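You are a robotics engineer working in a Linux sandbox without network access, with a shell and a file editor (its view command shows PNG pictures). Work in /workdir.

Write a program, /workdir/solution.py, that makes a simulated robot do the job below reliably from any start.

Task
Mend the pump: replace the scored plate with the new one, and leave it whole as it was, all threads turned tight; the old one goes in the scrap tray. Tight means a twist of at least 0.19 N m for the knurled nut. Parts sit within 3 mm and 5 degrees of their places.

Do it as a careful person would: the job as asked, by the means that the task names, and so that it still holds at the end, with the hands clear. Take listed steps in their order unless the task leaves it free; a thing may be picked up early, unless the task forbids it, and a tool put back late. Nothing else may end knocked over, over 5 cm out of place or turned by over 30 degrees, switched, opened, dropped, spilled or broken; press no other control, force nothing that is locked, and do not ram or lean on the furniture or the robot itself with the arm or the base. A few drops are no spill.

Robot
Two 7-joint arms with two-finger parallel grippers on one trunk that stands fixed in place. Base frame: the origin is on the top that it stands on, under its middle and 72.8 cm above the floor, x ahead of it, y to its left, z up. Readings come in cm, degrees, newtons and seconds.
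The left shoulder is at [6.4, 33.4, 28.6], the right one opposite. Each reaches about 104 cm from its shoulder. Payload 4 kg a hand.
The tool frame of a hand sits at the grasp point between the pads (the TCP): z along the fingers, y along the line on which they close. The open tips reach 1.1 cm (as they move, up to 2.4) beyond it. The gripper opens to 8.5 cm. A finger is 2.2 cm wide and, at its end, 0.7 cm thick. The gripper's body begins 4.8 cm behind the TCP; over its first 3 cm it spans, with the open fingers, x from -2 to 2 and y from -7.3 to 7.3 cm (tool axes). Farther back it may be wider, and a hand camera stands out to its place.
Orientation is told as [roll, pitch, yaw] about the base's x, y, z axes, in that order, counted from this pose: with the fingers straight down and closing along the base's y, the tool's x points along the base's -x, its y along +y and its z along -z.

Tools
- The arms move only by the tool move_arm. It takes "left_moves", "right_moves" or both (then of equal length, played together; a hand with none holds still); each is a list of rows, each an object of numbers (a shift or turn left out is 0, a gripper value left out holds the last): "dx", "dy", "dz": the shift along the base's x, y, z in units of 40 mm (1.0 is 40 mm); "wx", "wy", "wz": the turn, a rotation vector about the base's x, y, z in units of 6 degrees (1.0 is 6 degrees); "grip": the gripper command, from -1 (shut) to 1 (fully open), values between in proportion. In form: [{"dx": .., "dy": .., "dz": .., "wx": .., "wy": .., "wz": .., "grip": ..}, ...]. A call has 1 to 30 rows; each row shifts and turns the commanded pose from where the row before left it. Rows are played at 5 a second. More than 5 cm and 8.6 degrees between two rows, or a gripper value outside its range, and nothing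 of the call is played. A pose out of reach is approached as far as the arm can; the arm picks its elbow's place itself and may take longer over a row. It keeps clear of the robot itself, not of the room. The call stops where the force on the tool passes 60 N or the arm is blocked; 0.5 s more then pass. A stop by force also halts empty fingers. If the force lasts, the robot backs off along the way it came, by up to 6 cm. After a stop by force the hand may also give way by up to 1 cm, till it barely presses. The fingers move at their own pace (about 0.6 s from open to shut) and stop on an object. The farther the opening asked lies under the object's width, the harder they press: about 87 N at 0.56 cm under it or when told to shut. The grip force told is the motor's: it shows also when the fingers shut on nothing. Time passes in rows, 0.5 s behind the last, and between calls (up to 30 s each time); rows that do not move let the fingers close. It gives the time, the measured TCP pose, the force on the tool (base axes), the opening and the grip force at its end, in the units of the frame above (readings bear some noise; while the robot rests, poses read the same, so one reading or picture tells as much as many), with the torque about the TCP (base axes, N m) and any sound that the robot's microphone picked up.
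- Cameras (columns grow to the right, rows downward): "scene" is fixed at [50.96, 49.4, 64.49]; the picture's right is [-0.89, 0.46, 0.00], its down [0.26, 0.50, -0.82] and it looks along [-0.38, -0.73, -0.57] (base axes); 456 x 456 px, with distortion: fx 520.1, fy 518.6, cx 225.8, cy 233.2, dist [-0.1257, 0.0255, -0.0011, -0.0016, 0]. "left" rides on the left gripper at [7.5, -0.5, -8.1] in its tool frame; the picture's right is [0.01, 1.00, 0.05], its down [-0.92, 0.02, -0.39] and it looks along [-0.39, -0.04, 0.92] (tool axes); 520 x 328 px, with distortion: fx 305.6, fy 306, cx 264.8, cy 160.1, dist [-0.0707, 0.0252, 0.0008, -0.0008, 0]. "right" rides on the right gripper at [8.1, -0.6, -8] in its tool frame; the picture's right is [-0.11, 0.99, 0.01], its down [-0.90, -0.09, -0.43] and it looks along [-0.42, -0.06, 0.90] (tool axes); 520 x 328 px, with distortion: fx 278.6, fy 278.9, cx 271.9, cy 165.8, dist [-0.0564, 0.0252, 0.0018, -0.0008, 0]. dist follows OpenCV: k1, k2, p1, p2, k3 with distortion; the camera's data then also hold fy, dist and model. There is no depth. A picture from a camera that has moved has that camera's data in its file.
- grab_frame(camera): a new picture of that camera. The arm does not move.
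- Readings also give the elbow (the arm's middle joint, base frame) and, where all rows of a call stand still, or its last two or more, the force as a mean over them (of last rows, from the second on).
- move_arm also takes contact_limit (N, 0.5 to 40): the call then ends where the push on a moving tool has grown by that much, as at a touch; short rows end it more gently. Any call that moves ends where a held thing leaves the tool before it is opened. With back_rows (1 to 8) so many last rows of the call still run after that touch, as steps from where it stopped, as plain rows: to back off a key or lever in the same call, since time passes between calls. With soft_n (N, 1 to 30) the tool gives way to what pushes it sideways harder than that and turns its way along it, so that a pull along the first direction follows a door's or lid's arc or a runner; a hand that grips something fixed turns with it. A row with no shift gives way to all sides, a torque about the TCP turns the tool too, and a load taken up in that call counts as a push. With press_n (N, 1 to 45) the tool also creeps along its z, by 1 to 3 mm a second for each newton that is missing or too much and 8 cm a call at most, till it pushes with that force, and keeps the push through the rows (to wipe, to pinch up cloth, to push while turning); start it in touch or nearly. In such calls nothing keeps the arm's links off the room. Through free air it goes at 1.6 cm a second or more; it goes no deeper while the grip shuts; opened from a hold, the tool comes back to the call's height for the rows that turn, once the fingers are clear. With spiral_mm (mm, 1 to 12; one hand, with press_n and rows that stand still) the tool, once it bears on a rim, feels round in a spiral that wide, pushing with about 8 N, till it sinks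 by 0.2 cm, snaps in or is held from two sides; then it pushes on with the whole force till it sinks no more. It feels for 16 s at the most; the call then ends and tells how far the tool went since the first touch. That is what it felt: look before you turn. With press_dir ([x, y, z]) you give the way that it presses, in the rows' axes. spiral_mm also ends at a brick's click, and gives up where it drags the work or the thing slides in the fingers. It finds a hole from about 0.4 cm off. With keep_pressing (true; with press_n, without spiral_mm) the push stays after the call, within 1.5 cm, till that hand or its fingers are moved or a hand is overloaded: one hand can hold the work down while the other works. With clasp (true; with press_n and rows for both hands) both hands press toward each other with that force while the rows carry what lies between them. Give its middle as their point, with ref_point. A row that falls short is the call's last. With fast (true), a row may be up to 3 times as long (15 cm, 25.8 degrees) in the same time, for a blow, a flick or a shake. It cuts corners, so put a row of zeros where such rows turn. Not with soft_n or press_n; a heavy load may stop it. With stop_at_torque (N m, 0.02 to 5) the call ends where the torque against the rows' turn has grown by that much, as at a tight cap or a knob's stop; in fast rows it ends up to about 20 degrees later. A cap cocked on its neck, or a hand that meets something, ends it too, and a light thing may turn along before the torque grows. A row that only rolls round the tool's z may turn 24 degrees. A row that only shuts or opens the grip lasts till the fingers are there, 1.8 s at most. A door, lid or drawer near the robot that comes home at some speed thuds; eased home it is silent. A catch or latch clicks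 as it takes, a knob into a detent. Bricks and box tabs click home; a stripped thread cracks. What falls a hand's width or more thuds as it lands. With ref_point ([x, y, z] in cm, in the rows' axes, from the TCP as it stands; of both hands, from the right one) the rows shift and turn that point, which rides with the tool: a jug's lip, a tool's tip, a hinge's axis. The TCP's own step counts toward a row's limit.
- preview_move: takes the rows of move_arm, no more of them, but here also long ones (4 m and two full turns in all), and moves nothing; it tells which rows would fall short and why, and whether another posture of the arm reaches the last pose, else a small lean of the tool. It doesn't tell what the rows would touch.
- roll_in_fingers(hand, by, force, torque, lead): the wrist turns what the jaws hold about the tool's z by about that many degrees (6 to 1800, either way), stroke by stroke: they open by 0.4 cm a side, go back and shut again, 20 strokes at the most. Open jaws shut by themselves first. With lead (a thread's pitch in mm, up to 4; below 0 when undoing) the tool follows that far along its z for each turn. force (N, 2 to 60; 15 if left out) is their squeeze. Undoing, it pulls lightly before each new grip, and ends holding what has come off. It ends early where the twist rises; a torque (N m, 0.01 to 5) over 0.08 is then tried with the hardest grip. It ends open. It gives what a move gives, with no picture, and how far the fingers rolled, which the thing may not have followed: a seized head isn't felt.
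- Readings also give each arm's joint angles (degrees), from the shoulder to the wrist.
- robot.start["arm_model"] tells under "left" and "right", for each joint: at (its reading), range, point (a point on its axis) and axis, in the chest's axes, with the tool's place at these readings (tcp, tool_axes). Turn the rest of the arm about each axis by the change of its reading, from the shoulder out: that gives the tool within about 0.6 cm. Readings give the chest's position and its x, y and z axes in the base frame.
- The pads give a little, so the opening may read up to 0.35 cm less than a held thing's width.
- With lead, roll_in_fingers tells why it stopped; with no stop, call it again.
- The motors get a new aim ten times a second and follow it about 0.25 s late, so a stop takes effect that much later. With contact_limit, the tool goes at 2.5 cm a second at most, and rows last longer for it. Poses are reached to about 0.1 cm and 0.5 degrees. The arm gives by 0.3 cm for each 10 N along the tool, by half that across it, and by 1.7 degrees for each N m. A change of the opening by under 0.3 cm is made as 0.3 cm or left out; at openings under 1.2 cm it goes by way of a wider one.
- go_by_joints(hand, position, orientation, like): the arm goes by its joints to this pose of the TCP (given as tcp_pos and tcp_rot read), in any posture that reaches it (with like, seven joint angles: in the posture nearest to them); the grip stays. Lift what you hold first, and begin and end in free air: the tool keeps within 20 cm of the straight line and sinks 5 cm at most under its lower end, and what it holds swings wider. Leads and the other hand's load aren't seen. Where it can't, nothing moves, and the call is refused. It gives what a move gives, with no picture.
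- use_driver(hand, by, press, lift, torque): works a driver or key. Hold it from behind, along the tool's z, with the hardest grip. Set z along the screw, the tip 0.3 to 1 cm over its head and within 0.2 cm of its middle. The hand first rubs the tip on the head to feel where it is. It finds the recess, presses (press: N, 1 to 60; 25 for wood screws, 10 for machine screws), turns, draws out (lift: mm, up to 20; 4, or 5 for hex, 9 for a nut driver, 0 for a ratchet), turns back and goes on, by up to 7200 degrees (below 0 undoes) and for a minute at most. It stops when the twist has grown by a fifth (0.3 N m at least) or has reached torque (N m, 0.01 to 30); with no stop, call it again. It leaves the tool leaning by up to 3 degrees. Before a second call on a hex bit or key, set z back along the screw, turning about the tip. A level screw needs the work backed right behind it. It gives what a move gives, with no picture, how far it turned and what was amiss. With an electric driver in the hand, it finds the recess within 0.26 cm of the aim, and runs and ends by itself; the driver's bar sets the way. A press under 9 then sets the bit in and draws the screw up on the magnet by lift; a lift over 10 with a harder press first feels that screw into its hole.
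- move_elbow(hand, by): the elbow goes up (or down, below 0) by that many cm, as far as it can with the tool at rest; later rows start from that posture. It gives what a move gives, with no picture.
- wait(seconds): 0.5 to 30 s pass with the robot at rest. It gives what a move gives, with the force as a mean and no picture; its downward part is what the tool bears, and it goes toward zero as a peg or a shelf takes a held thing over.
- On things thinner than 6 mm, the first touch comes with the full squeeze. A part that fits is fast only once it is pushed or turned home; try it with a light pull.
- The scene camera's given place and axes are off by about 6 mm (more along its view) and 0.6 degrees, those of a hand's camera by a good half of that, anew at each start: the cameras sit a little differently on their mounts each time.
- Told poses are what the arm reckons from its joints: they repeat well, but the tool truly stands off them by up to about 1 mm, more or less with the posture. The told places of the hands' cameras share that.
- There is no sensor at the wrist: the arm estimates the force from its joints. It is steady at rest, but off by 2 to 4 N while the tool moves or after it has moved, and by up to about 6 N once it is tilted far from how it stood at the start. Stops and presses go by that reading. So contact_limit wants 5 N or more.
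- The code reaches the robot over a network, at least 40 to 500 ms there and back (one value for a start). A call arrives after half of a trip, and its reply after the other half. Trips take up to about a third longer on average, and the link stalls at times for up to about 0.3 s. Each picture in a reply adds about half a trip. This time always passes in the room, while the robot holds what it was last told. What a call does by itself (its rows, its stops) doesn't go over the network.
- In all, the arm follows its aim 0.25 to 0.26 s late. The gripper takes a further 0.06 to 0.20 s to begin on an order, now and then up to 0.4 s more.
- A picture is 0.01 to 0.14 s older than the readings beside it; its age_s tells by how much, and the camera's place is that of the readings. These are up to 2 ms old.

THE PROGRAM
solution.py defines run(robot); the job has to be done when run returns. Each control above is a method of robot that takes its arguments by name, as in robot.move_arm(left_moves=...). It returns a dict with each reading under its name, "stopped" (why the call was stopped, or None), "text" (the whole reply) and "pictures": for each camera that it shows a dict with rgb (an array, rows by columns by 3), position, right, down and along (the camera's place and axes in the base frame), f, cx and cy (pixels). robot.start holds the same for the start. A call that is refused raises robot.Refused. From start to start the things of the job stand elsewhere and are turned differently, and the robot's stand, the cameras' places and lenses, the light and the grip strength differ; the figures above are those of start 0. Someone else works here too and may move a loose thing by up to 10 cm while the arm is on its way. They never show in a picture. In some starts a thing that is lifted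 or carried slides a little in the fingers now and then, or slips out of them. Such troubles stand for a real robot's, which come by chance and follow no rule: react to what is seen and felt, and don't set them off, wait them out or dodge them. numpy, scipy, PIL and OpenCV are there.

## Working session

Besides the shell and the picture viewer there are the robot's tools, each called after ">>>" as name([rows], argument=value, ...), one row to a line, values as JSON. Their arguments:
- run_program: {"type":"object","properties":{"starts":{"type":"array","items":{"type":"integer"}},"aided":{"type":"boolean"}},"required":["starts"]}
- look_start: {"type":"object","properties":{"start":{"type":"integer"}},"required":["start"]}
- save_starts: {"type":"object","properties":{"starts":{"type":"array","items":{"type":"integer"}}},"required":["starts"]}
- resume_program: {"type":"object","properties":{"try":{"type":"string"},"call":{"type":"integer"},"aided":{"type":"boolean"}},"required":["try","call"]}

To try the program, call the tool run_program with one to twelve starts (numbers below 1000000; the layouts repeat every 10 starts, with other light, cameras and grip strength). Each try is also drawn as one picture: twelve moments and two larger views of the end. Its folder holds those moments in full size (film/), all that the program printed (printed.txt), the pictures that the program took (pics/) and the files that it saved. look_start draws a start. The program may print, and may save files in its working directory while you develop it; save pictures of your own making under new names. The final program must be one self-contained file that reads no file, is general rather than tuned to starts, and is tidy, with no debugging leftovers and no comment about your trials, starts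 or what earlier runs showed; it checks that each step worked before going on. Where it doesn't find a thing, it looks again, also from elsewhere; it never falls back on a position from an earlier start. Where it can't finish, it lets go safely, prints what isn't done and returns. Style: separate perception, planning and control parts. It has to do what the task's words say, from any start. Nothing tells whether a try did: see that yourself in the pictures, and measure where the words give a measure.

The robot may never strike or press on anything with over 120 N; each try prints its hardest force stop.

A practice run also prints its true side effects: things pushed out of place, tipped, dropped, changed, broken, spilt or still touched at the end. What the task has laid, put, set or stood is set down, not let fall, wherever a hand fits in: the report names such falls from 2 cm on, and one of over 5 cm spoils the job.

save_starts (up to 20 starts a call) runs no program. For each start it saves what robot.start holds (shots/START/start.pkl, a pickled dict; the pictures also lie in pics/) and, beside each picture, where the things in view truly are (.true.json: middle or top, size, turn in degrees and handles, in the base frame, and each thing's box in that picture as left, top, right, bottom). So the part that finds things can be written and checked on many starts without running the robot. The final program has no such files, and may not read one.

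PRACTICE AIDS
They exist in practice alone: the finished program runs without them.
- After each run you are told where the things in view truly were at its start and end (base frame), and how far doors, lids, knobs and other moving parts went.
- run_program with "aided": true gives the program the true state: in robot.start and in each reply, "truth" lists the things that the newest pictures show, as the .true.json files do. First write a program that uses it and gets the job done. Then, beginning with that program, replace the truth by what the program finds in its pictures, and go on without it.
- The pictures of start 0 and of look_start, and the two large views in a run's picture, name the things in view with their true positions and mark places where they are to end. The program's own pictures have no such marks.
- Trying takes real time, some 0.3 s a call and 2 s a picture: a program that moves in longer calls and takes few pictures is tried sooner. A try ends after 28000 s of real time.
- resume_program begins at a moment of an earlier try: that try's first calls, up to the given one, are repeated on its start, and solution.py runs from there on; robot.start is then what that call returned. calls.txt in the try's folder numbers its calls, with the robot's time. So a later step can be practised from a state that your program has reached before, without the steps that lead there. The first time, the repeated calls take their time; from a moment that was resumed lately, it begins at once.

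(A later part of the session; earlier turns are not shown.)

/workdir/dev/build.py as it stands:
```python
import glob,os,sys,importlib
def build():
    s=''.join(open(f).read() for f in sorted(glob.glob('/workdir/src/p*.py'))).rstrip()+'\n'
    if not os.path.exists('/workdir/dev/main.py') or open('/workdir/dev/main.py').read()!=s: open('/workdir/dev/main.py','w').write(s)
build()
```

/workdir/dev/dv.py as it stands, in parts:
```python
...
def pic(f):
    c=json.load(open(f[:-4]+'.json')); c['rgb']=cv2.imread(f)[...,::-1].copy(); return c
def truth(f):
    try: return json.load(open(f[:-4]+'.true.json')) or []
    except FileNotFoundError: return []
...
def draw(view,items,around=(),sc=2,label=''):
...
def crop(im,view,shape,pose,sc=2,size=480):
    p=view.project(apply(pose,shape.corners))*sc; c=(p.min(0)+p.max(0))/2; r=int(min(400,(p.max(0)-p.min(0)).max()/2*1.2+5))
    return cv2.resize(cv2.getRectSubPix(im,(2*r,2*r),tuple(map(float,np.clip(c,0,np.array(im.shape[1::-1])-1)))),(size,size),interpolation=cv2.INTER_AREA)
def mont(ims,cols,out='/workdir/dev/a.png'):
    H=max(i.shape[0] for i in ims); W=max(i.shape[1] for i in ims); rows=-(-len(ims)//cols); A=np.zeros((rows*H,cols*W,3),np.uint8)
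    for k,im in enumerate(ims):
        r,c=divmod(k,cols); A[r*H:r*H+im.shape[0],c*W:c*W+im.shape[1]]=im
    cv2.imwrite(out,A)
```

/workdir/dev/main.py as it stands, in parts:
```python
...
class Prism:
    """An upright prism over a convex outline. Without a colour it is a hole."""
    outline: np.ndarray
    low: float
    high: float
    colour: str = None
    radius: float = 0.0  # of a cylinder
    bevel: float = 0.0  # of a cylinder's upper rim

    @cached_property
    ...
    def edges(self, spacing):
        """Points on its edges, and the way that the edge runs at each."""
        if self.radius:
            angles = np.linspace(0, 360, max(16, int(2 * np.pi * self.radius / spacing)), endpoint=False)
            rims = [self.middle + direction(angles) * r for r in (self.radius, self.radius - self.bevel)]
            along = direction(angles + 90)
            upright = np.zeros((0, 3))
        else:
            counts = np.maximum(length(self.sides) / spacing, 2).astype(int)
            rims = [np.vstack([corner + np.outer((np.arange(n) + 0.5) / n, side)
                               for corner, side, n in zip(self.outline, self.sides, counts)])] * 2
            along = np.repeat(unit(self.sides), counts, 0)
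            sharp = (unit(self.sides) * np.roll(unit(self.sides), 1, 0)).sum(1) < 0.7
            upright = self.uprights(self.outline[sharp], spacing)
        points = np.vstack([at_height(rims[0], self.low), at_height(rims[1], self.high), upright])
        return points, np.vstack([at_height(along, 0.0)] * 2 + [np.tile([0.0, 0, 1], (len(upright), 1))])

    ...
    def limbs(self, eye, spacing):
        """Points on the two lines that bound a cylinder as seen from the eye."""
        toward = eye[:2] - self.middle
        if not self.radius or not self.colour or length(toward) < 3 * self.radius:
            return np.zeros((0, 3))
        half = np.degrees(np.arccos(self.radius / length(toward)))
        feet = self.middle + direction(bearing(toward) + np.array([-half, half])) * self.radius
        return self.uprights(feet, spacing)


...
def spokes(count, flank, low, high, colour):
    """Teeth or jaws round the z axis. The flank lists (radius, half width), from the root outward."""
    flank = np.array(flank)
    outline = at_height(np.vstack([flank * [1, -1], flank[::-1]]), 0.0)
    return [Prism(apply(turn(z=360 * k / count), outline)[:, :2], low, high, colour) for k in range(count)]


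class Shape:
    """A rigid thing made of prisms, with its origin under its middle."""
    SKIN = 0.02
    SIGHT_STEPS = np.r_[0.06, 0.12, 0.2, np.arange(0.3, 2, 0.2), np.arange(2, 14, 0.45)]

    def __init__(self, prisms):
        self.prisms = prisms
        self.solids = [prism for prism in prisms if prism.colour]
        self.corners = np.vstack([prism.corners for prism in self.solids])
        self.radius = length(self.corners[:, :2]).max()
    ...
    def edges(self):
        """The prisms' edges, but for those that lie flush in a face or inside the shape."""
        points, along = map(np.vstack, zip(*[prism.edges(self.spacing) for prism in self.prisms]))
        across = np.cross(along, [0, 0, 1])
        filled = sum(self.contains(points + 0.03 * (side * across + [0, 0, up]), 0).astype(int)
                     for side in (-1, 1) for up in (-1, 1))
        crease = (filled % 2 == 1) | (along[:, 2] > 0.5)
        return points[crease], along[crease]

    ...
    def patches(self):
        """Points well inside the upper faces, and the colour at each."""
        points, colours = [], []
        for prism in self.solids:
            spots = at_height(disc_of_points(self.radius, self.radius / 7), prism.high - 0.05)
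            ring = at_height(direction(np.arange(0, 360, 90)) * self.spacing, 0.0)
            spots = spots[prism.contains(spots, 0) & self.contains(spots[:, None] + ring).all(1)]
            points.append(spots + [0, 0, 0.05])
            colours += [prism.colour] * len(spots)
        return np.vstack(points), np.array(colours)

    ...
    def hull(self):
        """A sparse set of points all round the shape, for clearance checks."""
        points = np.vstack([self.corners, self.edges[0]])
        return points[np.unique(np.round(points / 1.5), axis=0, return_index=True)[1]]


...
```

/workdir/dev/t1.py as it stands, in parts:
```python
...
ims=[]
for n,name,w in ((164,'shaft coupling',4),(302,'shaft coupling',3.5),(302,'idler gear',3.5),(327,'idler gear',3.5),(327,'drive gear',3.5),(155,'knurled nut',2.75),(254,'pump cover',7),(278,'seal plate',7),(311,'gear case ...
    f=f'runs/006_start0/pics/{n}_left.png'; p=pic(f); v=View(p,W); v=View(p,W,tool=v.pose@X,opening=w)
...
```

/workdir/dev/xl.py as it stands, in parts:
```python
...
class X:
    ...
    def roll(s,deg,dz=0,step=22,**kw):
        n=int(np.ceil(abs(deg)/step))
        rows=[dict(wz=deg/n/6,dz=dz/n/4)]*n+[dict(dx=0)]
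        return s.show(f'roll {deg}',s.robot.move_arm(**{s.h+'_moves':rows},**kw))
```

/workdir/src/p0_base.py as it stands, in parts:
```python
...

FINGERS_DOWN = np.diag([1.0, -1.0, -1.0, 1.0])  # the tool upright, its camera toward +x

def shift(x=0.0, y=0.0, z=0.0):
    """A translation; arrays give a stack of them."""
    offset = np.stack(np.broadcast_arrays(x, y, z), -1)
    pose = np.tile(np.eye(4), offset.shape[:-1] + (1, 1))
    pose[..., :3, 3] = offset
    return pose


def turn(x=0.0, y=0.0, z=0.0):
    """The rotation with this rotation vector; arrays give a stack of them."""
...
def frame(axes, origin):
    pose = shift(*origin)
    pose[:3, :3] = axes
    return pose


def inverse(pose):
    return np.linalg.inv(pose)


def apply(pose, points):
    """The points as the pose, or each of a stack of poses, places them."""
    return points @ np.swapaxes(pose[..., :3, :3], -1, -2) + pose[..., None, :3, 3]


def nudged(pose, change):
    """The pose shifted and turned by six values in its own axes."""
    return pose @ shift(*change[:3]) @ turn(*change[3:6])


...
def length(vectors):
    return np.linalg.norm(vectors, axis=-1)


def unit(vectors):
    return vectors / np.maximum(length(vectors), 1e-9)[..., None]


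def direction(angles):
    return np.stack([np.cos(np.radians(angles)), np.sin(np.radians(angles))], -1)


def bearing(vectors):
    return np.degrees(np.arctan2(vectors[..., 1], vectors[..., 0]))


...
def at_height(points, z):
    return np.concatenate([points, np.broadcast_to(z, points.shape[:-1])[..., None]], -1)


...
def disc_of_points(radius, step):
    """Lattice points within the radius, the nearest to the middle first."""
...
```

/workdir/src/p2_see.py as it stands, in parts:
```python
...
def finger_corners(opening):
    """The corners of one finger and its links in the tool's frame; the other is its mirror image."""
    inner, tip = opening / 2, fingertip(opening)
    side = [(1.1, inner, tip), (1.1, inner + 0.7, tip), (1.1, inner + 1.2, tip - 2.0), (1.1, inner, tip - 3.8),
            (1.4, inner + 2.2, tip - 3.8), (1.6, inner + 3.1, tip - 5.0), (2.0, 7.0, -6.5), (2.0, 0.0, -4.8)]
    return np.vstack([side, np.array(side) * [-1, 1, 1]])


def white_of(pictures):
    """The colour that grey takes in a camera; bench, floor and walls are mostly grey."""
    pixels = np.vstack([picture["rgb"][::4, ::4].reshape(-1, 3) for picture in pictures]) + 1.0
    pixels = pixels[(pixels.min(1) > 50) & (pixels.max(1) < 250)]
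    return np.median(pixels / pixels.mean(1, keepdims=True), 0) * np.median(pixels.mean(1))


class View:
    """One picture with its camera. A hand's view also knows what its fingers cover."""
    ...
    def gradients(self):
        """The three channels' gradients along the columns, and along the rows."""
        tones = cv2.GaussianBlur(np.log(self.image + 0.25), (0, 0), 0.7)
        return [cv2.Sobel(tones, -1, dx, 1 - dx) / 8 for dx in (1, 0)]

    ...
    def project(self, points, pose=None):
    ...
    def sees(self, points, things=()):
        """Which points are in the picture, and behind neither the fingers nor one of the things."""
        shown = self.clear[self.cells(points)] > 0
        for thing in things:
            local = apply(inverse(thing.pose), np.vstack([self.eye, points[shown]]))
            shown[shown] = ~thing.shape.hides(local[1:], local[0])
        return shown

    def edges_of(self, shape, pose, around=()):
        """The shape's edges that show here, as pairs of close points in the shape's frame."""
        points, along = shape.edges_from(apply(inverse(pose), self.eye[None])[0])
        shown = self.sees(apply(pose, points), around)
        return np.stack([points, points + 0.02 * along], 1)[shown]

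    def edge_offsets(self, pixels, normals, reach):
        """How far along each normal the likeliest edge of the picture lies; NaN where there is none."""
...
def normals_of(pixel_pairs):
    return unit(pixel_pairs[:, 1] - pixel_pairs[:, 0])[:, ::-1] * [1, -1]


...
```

View /workdir/dev/a.png

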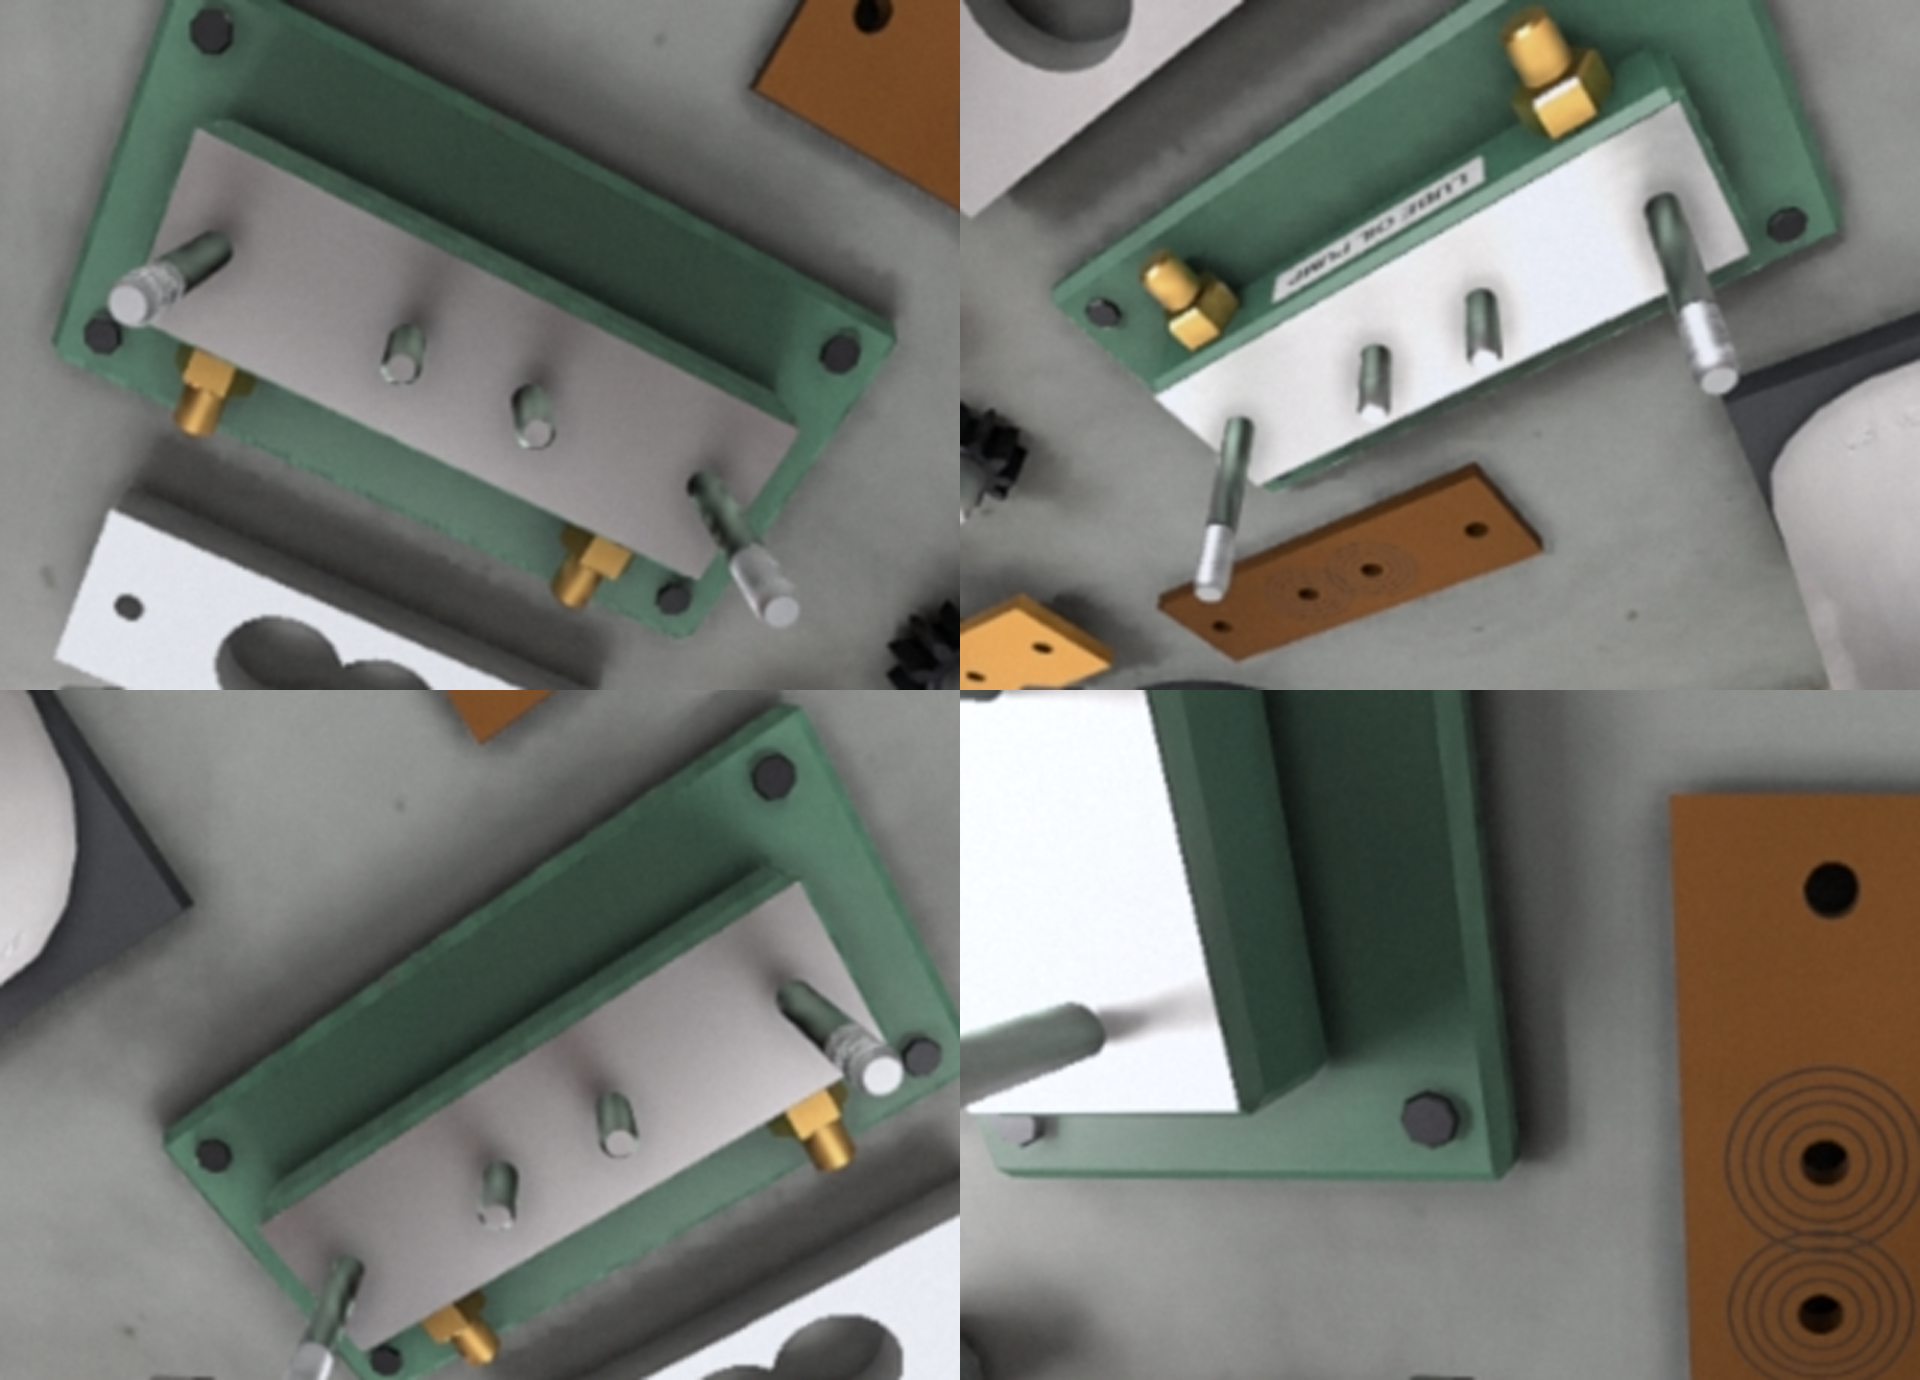

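```bash
cd /workdir && cat > src/p1_shapes.py <<'E'
# ======================================================================================
# Shapes
# ======================================================================================

@dataclass
class Prism:
    """An upright prism over a convex outline. Without a colour it is a hole."""
    outline: np.ndarray
    low: float
    high: float
    colour: str = None
    bevel: float = 0.0  # of its upper rim
    radius: float = 0.0  # if it is a cylinder

    @cached_property
    def middle(self):
        return self.outline.mean(0)

    @cached_property
    def extent(self):
        return length(self.outline - self.middle).max()

    @cached_property
    def sides(self):
        return np.roll(self.outline, -1, 0) - self.outline

    @cached_property
    def outward(self):
        return unit(self.sides[:, ::-1] * [1, -1])

    @cached_property
    def corners(self):
        return np.vstack([at_height(self.outline, z) for z in (self.low, self.high)])

    def moved(self, x=0.0, z=0.0, scale=1.0):
        return Prism((self.outline + [x, 0]) * scale, (self.low + z) * scale, (self.high + z) * scale,
                     self.colour, self.bevel * scale, self.radius * scale)

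    def contains(self, points, margin):
        x, y, z = points.T
        leeway = margin - np.clip(z - self.high + self.bevel, 0, self.bevel)
        inside = ((z > self.low - margin) & (z < self.high + margin)
                  & ((x - self.middle[0]) ** 2 + (y - self.middle[1]) ** 2 < (self.extent + leeway) ** 2))
        if not self.radius:
            beyond = points[inside, :2] @ self.outward.T - (self.outward * self.outline).sum(1)
            inside[inside] = beyond.max(1) < leeway[inside]
        return inside

    def edges(self, spacing):
        """Points on its edges, and the way that the edge runs at each."""
        if self.radius:
            count = max(16, int(2 * np.pi * self.radius / spacing))
            outward = direction(np.arange(count) * 360 / count)
            rim, feet = self.middle + outward * self.radius, np.zeros((0, 2))
        else:
            counts = np.maximum(length(self.sides) / spacing, 2).astype(int)
            outward = np.repeat(self.outward, counts, 0)
            rim = np.vstack([corner + np.outer((np.arange(count) + 0.5) / count, side)
                             for corner, side, count in zip(self.outline, self.sides, counts)])
            feet = self.outline[(self.outward * np.roll(self.outward, 1, 0)).sum(1) < 0.7]
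        rims = [at_height(rim, self.low), at_height(rim, self.high - self.bevel)]
        if self.bevel:
            rims.append(at_height(rim - self.bevel * outward, self.high))
        uprights = self.uprights(feet, spacing)
        along = [at_height(outward[:, ::-1] * [-1, 1], 0.0)] * len(rims) + [np.tile(UP, (len(uprights), 1))]
        return np.vstack(rims + [uprights]), np.vstack(along)

    def uprights(self, feet, spacing):
        count = int((self.high - self.bevel - self.low) / spacing)
        levels = self.low + (np.arange(count) + 0.5) * spacing
        return at_height(np.repeat(feet, count, 0), np.tile(levels, len(feet)))

    def limbs(self, eye, spacing):
        """Points on the two lines that bound a cylinder as seen from the eye."""
        toward = eye[:2] - self.middle
        if not self.radius or not self.colour or length(toward) < 3 * self.radius:
            return np.zeros((0, 3))
        half = np.degrees(np.arccos(self.radius / length(toward)))
        feet = self.middle + direction(bearing(toward) + np.array([-half, half])) * self.radius
        return self.uprights(feet, spacing)


def cylinder(diameter, low, high, colour=None, x=0.0, y=0.0, bevel=0.0):
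    return Prism(direction(np.arange(0, 360, 30)) * diameter / 2 + [x, y], low, high, colour, bevel, diameter / 2)


def block(long, wide, low, high, colour, bevel=0.0):
    return Prism(SQUARE * [long / 2, wide / 2], low, high, colour, bevel)


def spokes(count, flank, low, high, colour):
    """Teeth or jaws round the z axis. The flank lists (radius, half width), from the root outward."""
    flank = np.array(flank)
    outline = at_height(np.vstack([flank * [1, -1], flank[::-1]]), 0.0)
    return [Prism(apply(turn(z=360 * k / count), outline)[:, :2], low, high, colour) for k in range(count)]


class Shape:
    """A rigid thing made of prisms, with its origin under its middle."""
    SIGHT_STEPS = np.r_[0.06, 0.12, 0.2, np.arange(0.3, 2, 0.2), np.arange(2, 14, 0.45)]

    def __init__(self, prisms):
        self.prisms = prisms
        self.solids = [prism for prism in prisms if prism.colour]
        self.corners = np.vstack([prism.corners for prism in self.solids])
        self.radius = length(self.corners[:, :2]).max()
        self.height = self.corners[:, 2].max()
        self.spacing = 0.35 if self.radius > 4 else 0.2

    def contains(self, points, skin=0.01):
        flat = points.reshape(-1, 3)
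        near = (flat[:, 2] < self.height) & (flat[:, 2] > 0) & (length(flat[:, :2]) < self.radius)
        if near.any():
            close = flat[near]
            inside = np.any([prism.contains(close, -skin) for prism in self.solids], 0)
            for prism in self.prisms:
                if not prism.colour:
                    inside[inside] = ~prism.contains(close[inside], skin)
            near[near] = inside
        return near.reshape(points.shape[:-1])

    def hides(self, points, eye):
        rays = points[:, None] + unit(eye - points)[:, None] * self.SIGHT_STEPS[:, None]
        return self.contains(rays).any(1)

    @cached_property
    def edges(self):
        """The prisms' edges, but for those that lie flush in a face or inside the shape."""
        points, along = map(np.vstack, zip(*[prism.edges(self.spacing) for prism in self.prisms]))
        across = np.cross(along, UP)
        filled = sum(self.contains(points + 0.02 * (side * across + up * UP), 0).astype(int)
                     for side, up in direction(np.arange(22.5, 360, 45)))
        crease = (filled % 4 > 0) | (along @ UP > 0.5)
        return points[crease], along[crease]

    def edges_from(self, eye):
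        limbs = np.vstack([prism.limbs(eye, self.spacing) for prism in self.prisms])
        points = np.vstack([self.edges[0], limbs])
        along = np.vstack([self.edges[1], np.tile(UP, (len(limbs), 1))])
        shown = ~self.hides(points, eye)
        return points[shown], along[shown]

    @cached_property
    def patches(self):
        """Points well inside the upper faces, and the colour at each."""
        points, colours = [], []
        for prism in self.solids:
            spots = at_height(disc_of_points(self.radius, self.radius / 7), prism.high - 0.05)
            ring = at_height(direction(np.arange(0, 360, 90)) * self.spacing, 0.0)
            spots = spots[prism.contains(spots, 0) & self.contains(spots[:, None] + ring).all(1)]
            points.append(spots + [0, 0, 0.05])
            colours += [prism.colour] * len(spots)
        return np.vstack(points), np.array(colours)

    @cached_property
    def hull(self):
        """A sparse set of points all round the shape, for clearance checks."""
        points = np.vstack([self.corners, self.edges[0]])
        return points[np.unique(np.round(points / 1.5), axis=0, return_index=True)[1]]


E
python3 - <<'E'
import re
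s=open('/workdir/src/p0_base.py').read()
s=s.replace("FINGERS_DOWN = np.diag","UP = np.array([0.0, 0.0, 1.0])\nSQUARE = np.array([[1.0, 1.0], [-1.0, 1.0], [-1.0, -1.0], [1.0, -1.0]])\nFINGERS_DOWN = np.diag")
open('/workdir/src/p0_base.py','w').write(s)
E
cat > dev/dims.py <<'E'
import numpy as np, json, os
D=dict(L=14.0,STUD=5.69,GEAR=1.38,sd=0.76,sk=0.6,s0=7.0,sh=0.85,st=8.6,sb=0.08,
 bl=18.0,bw=9.4,b0=0.2,bh=0.8,bb=0.25,bx=7.8,by=3.6,bd=0.85,bt=0.85,ml=13.8,mw=4.2,mt=3.35,mb=0.25,pd=0.6,pt=5.0,pb=0.08,ph=0.8,
 ww=4.64,wt=0.67,cw=4.91,ct=1.52,cav=3.5,ew=5.18,et=0.57,eh=1.68,vw=5.49,vt=1.14,
 gh=1.42,gr=1.12,gm=1.38,go=1.66,gw0=0.15,gw1=0.19,gw2=0.05,hub=1.49,ht=3.14,hb=0.13,sf=1.1,sft=5.52,sfb=0.13,
 nd=2.56,nh=1.4,n0=0.05,nb=0.07,ni=0.9,kd=2.44,kh=2.3,ki=1.3,kt=3.14,j0=0.75,j1=1.15,jw=0.26,kb=0.08)
if os.path.exists('/workdir/dev/dims.json'): D.update(json.load(open('/workdir/dev/dims.json')))
def shapes(M,d,scale=1.0,only=None):
    g=type('g',(),d); cyl,block,spokes=M.cylinder,M.block,M.spokes
    def plate(w,t,c,h1): return [block(g.L,w,0,t,c)]+[cyl(dia,0,t,x=x) for x,dia in((-g.STUD,g.sh),(g.STUD,g.sh),(-g.GEAR,h1),(g.GEAR,h1))]
    gear=[cyl(2*g.gr,0,g.gh,'black'),cyl(g.hub,g.gh,g.ht,'grey',bevel=g.hb)]+spokes(10,[(g.gr-.05,g.gw0),(g.gm,g.gw1),(g.go,g.gw2)],0,g.gh,'black')
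    P={'pump base':[block(g.bl,g.bw,g.b0,g.bh,'green',g.bb),block(g.ml,g.mw,g.bh,g.mt,'grey',g.mb)]+[cyl(g.bd,g.bh,g.bt,'black',a*g.bx,b*g.by) for a in(-1,1) for b in(-1,1)]+[cyl(g.sk,g.mt,g.s0,'grey',a*g.STUD) for a in(-1,1)]+[cyl(g.sd,g.s0,g.st,'grey',a*g.STUD,bevel=g.sb) for a in(-1,1)]+[cyl(g.pd,g.mt,g.pt,'grey',a*g.GEAR,bevel=g.pb) for a in(-1,1)],
    'new plate':plate(g.ww,g.wt,'brass',g.ph),'scored plate':plate(g.ww,g.wt,'brown',g.ph),'gear case':plate(g.cw,g.ct,'grey',g.cav),'seal plate':plate(g.ew,g.et,'orange',g.eh),'pump cover':plate(g.vw,g.vt,'green',g.eh),
    'idler gear':gear,'drive gear':gear+[cyl(g.sf,g.ht,g.sft,'grey',bevel=g.sfb)],
    'knurled nut':[cyl(g.nd,g.n0,g.nh,'brass',bevel=g.nb),cyl(g.ni,0,g.nh)],
    'shaft coupling':[cyl(g.kd,0,g.kh,'grey',bevel=g.kb),cyl(g.ki,0,g.kh)]+spokes(3,[(g.j0,g.jw),(g.j1,g.jw)],g.kh,g.kt,'grey')}
    return {k:M.Shape([p.moved(scale=scale) for p in v]) for k,v in P.items()}
E
cat > dev/fitdims.py <<'E'
from dv import *
import dims,xl,pickle
fs=[f for f in sorted(glob.glob('runs/014_start0/pics/*.png')) if int(f.split('/')[-1][:3])>=391]
W=white_of([pic(f) for f in fs])
def tool(f):
    t=json.load(open(f[:-4]+'.tool')); return frame(xl.Rof(t['rpy']),t['p']),t['w']
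T={}
for f in fs:
    for t in truth(f):
        if t['name'] in dims.shapes(M,dims.D): T[t['name']+('' if t['name']!='knurled nut' else '#%d'%round(t['centre'][1]))]=t
names=list(T); SC=1.05
P={**dims.D,'z':-0.82,**{f'c{i}':0. for i in range(6)}}; sig={k:0.1 for k in P}
for i in (3,4,5): sig[f'c{i}']=0.5
for i in (0,1,2): sig[f'c{i}']=0.4
for n,t in T.items():
    P[n+'x'],P[n+'y'],P[n+'a']=*t['centre'][:2],t['yaw']; sig[n+'x']=sig[n+'y']=0.1; sig[n+'a']=1
P['c2']=0.2
if os.path.exists('dev/P.json'): P.update(json.load(open('dev/P.json')))
def pose(P,n): return shift(P[n+'x'],P[n+'y'],P['z'] if n!='new plate' else P['z']+P['rest'])@turn(z=P[n+'a'])
P.setdefault('rest',1.5); sig['rest']=0.1
def corr(P): return nudged(np.eye(4),[P[f'c{i}'] for i in range(6)])
V=[View(pic(f),W,corr(P),*tool(f)) for f in fs]; base=[v.pose@inverse(corr(P)) for v in V]
def alledges(sh,eye):
    e=[p.edges(sh.spacing) for p in sh.prisms]; l=np.vstack([p.limbs(eye,sh.spacing) for p in sh.prisms])
    return np.vstack([a for a,b in e]+[l]),np.vstack([b for a,b in e]+[np.tile(UP,(len(l),1))])
if __name__=='__main__':
  for reach,free in eval(sys.argv[1]):
    keys=[k for k in sig if free or k not in dims.D]
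    S=dims.shapes(M,P,SC); things=[NS(name=n,shape=S[n.split('#')[0]],pose=pose(P,n)) for n in names]
    for v,b in zip(V,base): v.pose=b@corr(P)
    obs=[]
    for vi,v in enumerate(V):
        for t in things:
            if length(v.eye-t.pose[:3,3])>30 or not v.sees(t.pose[None,:3,3])[0]: continue
            eye=apply(inverse(t.pose),v.eye[None])[0]; e=v.edges_of(t.shape,t.pose,[a for a in things if a is not t and length(a.pose[:3,3]-t.pose[:3,3])<12])
            if not len(e): continue
            pts,al=alledges(t.shape,eye); idx=np.array([np.argmin(length(pts-q)) for q in e[:,0]])
            p=v.project(apply(t.pose,e)); n=normals_of(p); o=v.edge_offsets(p[:,0],n,reach); ok=np.isfinite(o)
            # an image edge belongs to the nearest model edge only
            hit=p[:,0]+n*np.nan_to_num(o)[:,None]; d=hit[:,None]-p[None,:,0]; dn=np.abs((d*n[None]).sum(2)); dt=np.abs(d[...,0]*n[None,:,1]-d[...,1]*n[None,:,0])
            gap=np.abs(((p[:,None,0]-p[None,:,0])*n[None]).sum(2))
            rival=(dt<3)&(np.abs(n@n.T)>0.97)&(np.abs(e[:,None,0,2]-e[None,:,0,2])>0.01)&(np.abs(e[:,1,2]-e[:,0,2])<0.01)[:,None]&(dn<np.abs(o)[:,None])
            ok&=~rival.any(1)
            obs.append((vi,t.name,eye,idx[ok],p[ok,0],n[ok],o[ok],e[ok,0]))
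    def pred(Q,k):
        S2=dims.shapes(M,Q,SC) if k in dims.D else None; C=corr(Q); out=[]; ps={n:pose(Q,n) for n in names}
        ch={n:S2 and not all(np.array_equal(a.corners,b.corners) and a.bevel==b.bevel for a,b in zip(S2[n].prisms,S[n].prisms)) for n in S}
        for vi,n,eye,idx,p,nn,o,e in obs:
            m=n.split('#')[0]
            pts=alledges(S2[m],eye)[0][idx] if ch[m] else e
            out.append(((V[vi].project(apply(ps[n],pts),base[vi]@C)-p)*nn).sum(1))
        return np.concatenate(out)
    J=np.array([pred({**P,k:P[k]+1e-6},k)*1e6*sig[k] for k in keys]).T; J[np.abs(J)>100]=0
    o=np.concatenate([b[6] for b in obs]); x=np.zeros(len(keys))
    for w in (1,.6,.4,.4):
        Wt=J.T/(1+((o-J@x)/(w*reach))**2)**2; x=np.linalg.solve(Wt@J+10*np.eye(len(keys)),Wt@o)
    for k,d in zip(keys,x): P[k]+=float(d*sig[k])
    print(reach,len(o),np.median(np.abs(o)),np.median(np.abs(o-J@x)),[round(P[f'c{i}'],3) for i in range(6)],round(P['z'],3),flush=True)
  json.dump(P,open('dev/P.json','w'))
  print({k:round(P[k],3) for k in dims.D}); print({n:np.r_[pose(P,n)[:2,3]-T[n]['centre'][:2],P[n+'a']-T[n]['yaw']].round(2).tolist() for n in names})
E
rm -f dev/P.json; time python3 dev/fitdims.py "[(7,0),(5,0),(4,0),(4,1),(3,1),(3,1),(2,1),(2,1)]"
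```

```text
7 40358 1.1022157198939928 0.6159960509194184 [0.094, -0.033, 0.237, 0.1, -0.24, 0.388] -0.817
5 41560 0.5302136530520468 0.4964733284551755 [0.113, -0.051, 0.243, 0.096, -0.292, 0.467] -0.821
4 41487 0.4850473422429897 0.482225404113657 [0.116, -0.059, 0.246, 0.087, -0.302, 0.482] -0.824
4 41517 0.48287042414376635 0.3086298728546126 [0.115, -0.071, 0.245, 0.051, -0.297, 0.483] -0.797
3 41576 0.29732854540026527 0.28809783669137057 [0.115, -0.071, 0.245, 0.046, -0.298, 0.485] -0.789
3 42018 0.2905566232705039 0.28588429967766804 [0.115, -0.07, 0.246, 0.053, -0.299, 0.485] -0.789
2 41579 0.2797377983677697 0.27361242755641507 [0.115, -0.07, 0.247, 0.054, -0.298, 0.485] -0.789
2 41627 0.2730961073704702 0.27129845902125327 [0.116, -0.071, 0.248, 0.052, -0.298, 0.485] -0.79
{'L': 14.008, 'STUD': 5.673, 'GEAR': 1.418, 'sd': 0.762, 'sk': 0.726, 's0': 6.896, 'sh': 0.744, 'st': 8.565, 'sb': 0.102, 'bl': 17.978, 'bw': 9.46, 'b0': 0.099, 'bh': 0.889, 'bb': 0.295, 'bx': 7.742, 'by': 3.587, 'bd': 0.919, 'bt': 1.017, 'ml': 13.963, 'mw': 4.372, 'mt': 3.351, 'mb': 0.187, 'pd': 0.746, 'pt': 5.298, 'pb': 0.123, 'ph': 0.745, 'ww': 4.654, 'wt': 0.59, 'cw': 4.953, 'ct': 1.465, 'cav': 3.402, 'ew': 5.233, 'et': 0.499, 'eh': 1.54, 'vw': 5.501, 'vt': 1.081, 'gh': 1.403, 'gr': 1.086, 'gm': 1.434, 'go': 1.662, 'gw0': 0.169, 'gw1': 0.208, 'gw2': 0.022, 'hub': 1.51, 'ht': 3.068, 'hb': 0.127, 'sf': 1.109, 'sft': 5.426, 'sfb': 0.123, 'nd': 2.597, 'nh': 1.445, 'n0': 0.028, 'nb': 0.081, 'ni': 0.81, 'kd': 2.443, 'kh': 2.406, 'ki': 1.169, 'kt': 3.021, 'j0': 0.712, 'j1': 1.123, 'jw': 0.258, 'kb': 0.094}
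{'new plate': [0.04, 0.06, 0.12], 'gear case': [0.03, 0.0, 0.17], 'drive gear': [-0.02, 0.0, 0.24], 'idler gear': [0.03, 0.02, 0.3], 'pump cover': [0.02, 0.02, 0.22], 'shaft coupling': [0.01, -0.04, -0.28], 'knurled nut#4': [-0.02, -0.05, 0.0], 'knurled nut#-2': [0.01, -0.03, 0.0], 'scored plate': [0.06, 0.01, -0.3], 'pump base': [0.02, 0.06, 0.17], 'seal plate': [0.02, 0.01, 0.19]}
real	0m45.308s
user	0m59.277s
sys	0m1.226s
```

```bash
cd /workdir && python3 - <<'E'
s=open('/workdir/src/p2_see.py').read()
s=s.replace('''        tones = cv2.GaussianBlur(np.log(self.image + 0.25), (0, 0), 0.7)
        return [cv2.Sobel(tones, -1, dx, 1 - dx) / 8 for dx in (1, 0)]''','''        fine, coarse = (cv2.GaussianBlur(self.image, (0, 0), blur) for blur in (0.6, 6))
        return [cv2.Sobel(fine, -1, dx, 1 - dx) / (8 * coarse + 2) for dx in (1, 0)]''')
s=s.replace('''    side = [(1.1, inner, tip), (1.1, inner + 0.7, tip), (1.1, inner + 1.2, tip - 2.0), (1.1, inner, tip - 3.8),
            (1.4, inner + 2.2, tip - 3.8), (1.6, inner + 3.1, tip - 5.0), (2.0, 7.0, -6.5), (2.0, 0.0, -4.8)]''','''    side = [(1.1, inner, tip), (1.1, inner + 0.7, tip), (0.7, inner + 1.3, tip - 1.9), (1.1, inner, tip - 3.8),
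            (0.9, inner + 2.2, tip - 3.8), (1.5, inner + 3.1, tip - 5.0), (2.0, 7.0, -6.5), (2.0, 0.0, -4.8)]''')
open('/workdir/src/p2_see.py','w').write(s)
E
python3 dev/fitdims.py "[(3,1),(2,1),(2,1),(2,1)]"
cat > dev/t2.py <<'E'
from fitdims import *
S=dims.shapes(M,P,SC); things=[NS(name=n,shape=S[n.split('#')[0]],pose=pose(P,n)) for n in names]
ims=[]
for name,k in (('pump base',4),('pump base',7),('shaft coupling',0),('shaft coupling',4),('shaft coupling',8),('knurled nut#4',0),('knurled nut#4',4),('drive gear',1),('drive gear',4),('idler gear',3),('gear case',1),('new plate',2)):
    t=[t for t in things if t.name==name][0]
    vs=sorted([v for v in V if v.sees(apply(t.pose,t.shape.corners)).mean()>0.8],key=lambda v:length(v.eye-t.pose[:3,3])); v=vs[k]
    ims.append(crop(draw(v,[(t.shape,t.pose)],things,sc=3 if t.shape.radius>4 else 6),v,t.shape,t.pose,3 if t.shape.radius>4 else 6))
mont(ims,4)
E
python3 dev/t2.py
```

```text
3 43243 0.26849400798602785 0.25793848494958654 [0.115, -0.069, 0.247, 0.056, -0.297, 0.486] -0.802
2 42770 0.25247519339977886 0.2504488868828404 [0.115, -0.069, 0.247, 0.057, -0.296, 0.487] -0.804
2 42735 0.2506967325190901 0.24975946351890332 [0.115, -0.069, 0.247, 0.058, -0.296, 0.487] -0.805
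2 42753 0.2508504473734223 0.2508249794625536 [0.115, -0.069, 0.247, 0.059, -0.295, 0.487] -0.805
{'L': 14.008, 'STUD': 5.672, 'GEAR': 1.418, 'sd': 0.76, 'sk': 0.735, 's0': 6.92, 'sh': 0.769, 'st': 8.579, 'sb': 0.102, 'bl': 17.974, 'bw': 9.457, 'b0': 0.12, 'bh': 0.905, 'bb': 0.292, 'bx': 7.743, 'by': 3.588, 'bd': 0.921, 'bt': 1.039, 'ml': 14.039, 'mw': 4.404, 'mt': 3.365, 'mb': 0.209, 'pd': 0.753, 'pt': 5.324, 'pb': 0.127, 'ph': 0.77, 'ww': 4.651, 'wt': 0.611, 'cw': 4.944, 'ct': 1.479, 'cav': 3.417, 'ew': 5.22, 'et': 0.509, 'eh': 1.554, 'vw': 5.5, 'vt': 1.095, 'gh': 1.424, 'gr': 1.081, 'gm': 1.431, 'go': 1.666, 'gw0': 0.165, 'gw1': 0.204, 'gw2': 0.027, 'hub': 1.508, 'ht': 3.084, 'hb': 0.128, 'sf': 1.113, 'sft': 5.442, 'sfb': 0.127, 'nd': 2.606, 'nh': 1.474, 'n0': 0.004, 'nb': 0.088, 'ni': 0.868, 'kd': 2.442, 'kh': 2.423, 'ki': 1.214, 'kt': 3.041, 'j0': 0.715, 'j1': 1.123, 'jw': 0.258, 'kb': 0.091}
{'new plate': [0.04, 0.06, 0.1], 'gear case': [0.03, -0.0, 0.17], 'drive gear': [-0.02, 0.0, 0.22], 'idler gear': [0.03, 0.02, 0.3], 'pump cover': [0.02, 0.02, 0.21], 'shaft coupling': [0.01, -0.04, -0.31], 'knurled nut#4': [-0.02, -0.05, 0.0], 'knurled nut#-2': [0.02, -0.03, 0.0], 'scored plate': [0.06, 0.01, -0.31], 'pump base': [0.02, 0.06, 0.17], 'seal plate': [0.02, 0.01, 0.19]}
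```

View /workdir/dev/a.png

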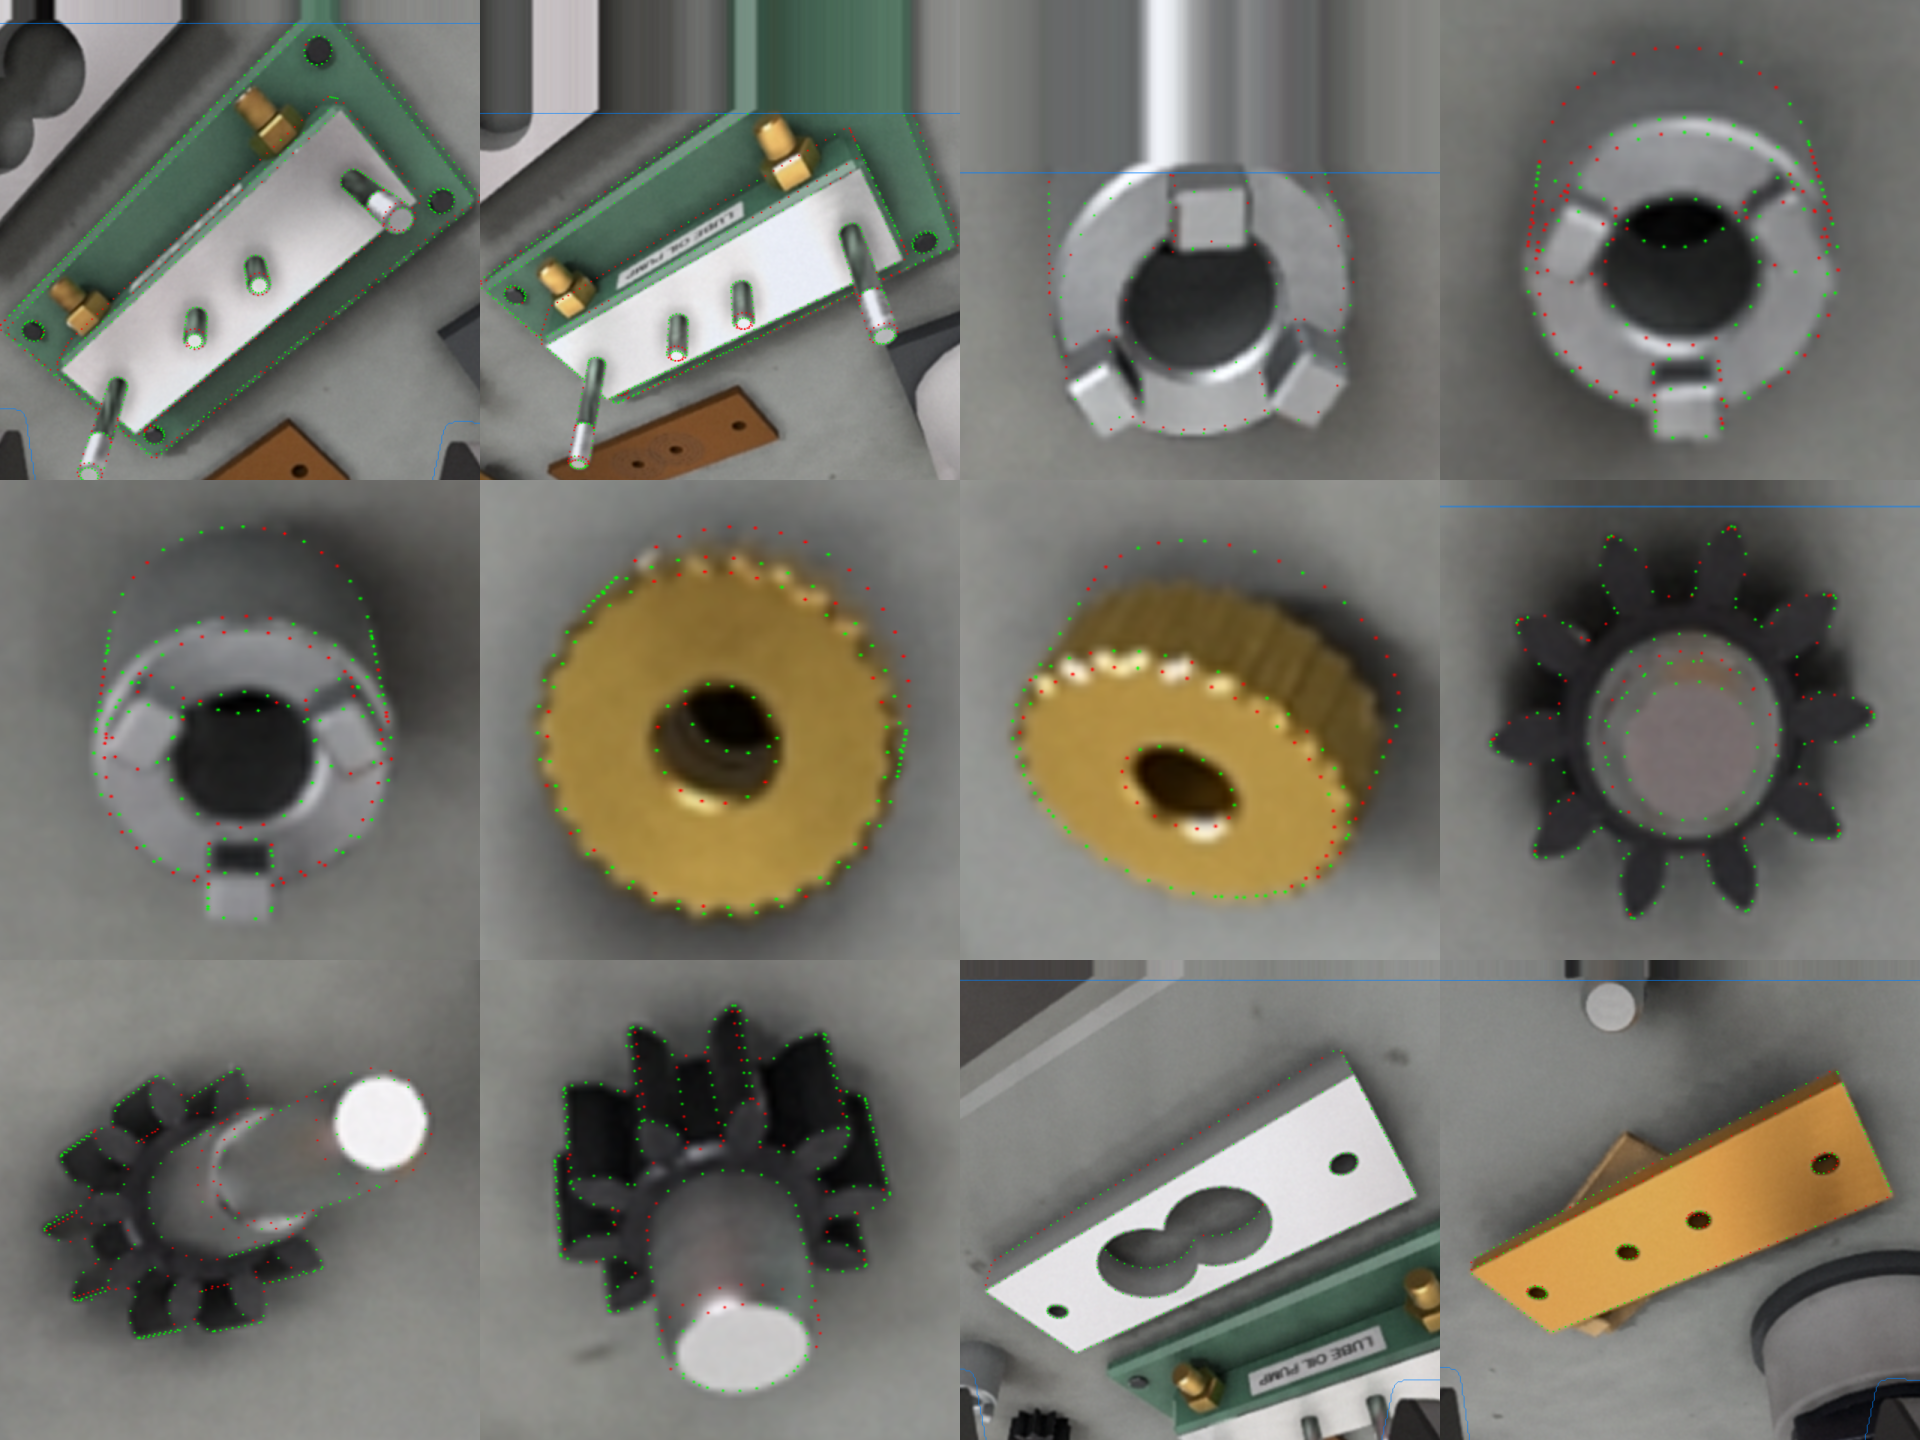

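```bash
cd /workdir && python3 - <<'E'
import json
P=json.load(open('dev/P.json')); P.update(n0=0.45,kt=3.1,nb=0.06); json.dump(P,open('dev/P.json','w'))
E
python3 dev/fitdims.py "[(2,1),(2,1),(1.5,1)]" | tail -2 | head -1
cat > dev/t3.py <<'E'
from fitdims import *
S=dims.shapes(M,P,SC); things=[NS(name=n,shape=S[n.split('#')[0]],pose=pose(P,n)) for n in names]
ims=[]
for name in ('knurled nut#4','knurled nut#-2','shaft coupling'):
  for k in range(4):
    t=[t for t in things if t.name==name][0]
    vs=sorted([v for v in V if v.sees(apply(t.pose,t.shape.corners)).mean()>0.8 and length(v.eye-t.pose[:3,3])<36],key=lambda v:unit(v.eye-t.pose[:3,3])[2]); v=vs[k]
    ims.append(crop(draw(v,[(t.shape,t.pose)][:k%2],things,sc=10),v,t.shape,t.pose,10,400))
mont(ims,4)
E
python3 dev/t3.py
```

```text
{'L': 14.008, 'STUD': 5.672, 'GEAR': 1.418, 'sd': 0.763, 'sk': 0.736, 's0': 6.921, 'sh': 0.769, 'st': 8.578, 'sb': 0.104, 'bl': 17.972, 'bw': 9.456, 'b0': 0.119, 'bh': 0.904, 'bb': 0.292, 'bx': 7.743, 'by': 3.588, 'bd': 0.921, 'bt': 1.036, 'ml': 14.047, 'mw': 4.413, 'mt': 3.365, 'mb': 0.213, 'pd': 0.752, 'pt': 5.324, 'pb': 0.127, 'ph': 0.769, 'ww': 4.65, 'wt': 0.61, 'cw': 4.944, 'ct': 1.479, 'cav': 3.416, 'ew': 5.22, 'et': 0.509, 'eh': 1.554, 'vw': 5.5, 'vt': 1.095, 'gh': 1.424, 'gr': 1.083, 'gm': 1.428, 'go': 1.665, 'gw0': 0.166, 'gw1': 0.204, 'gw2': 0.03, 'hub': 1.509, 'ht': 3.085, 'hb': 0.13, 'sf': 1.112, 'sft': 5.442, 'sfb': 0.127, 'nd': 2.61, 'nh': 1.479, 'n0': 0.544, 'nb': 0.09, 'ni': 0.889, 'kd': 2.443, 'kh': 2.423, 'ki': 1.217, 'kt': 3.041, 'j0': 0.715, 'j1': 1.122, 'jw': 0.258, 'kb': 0.092}
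```

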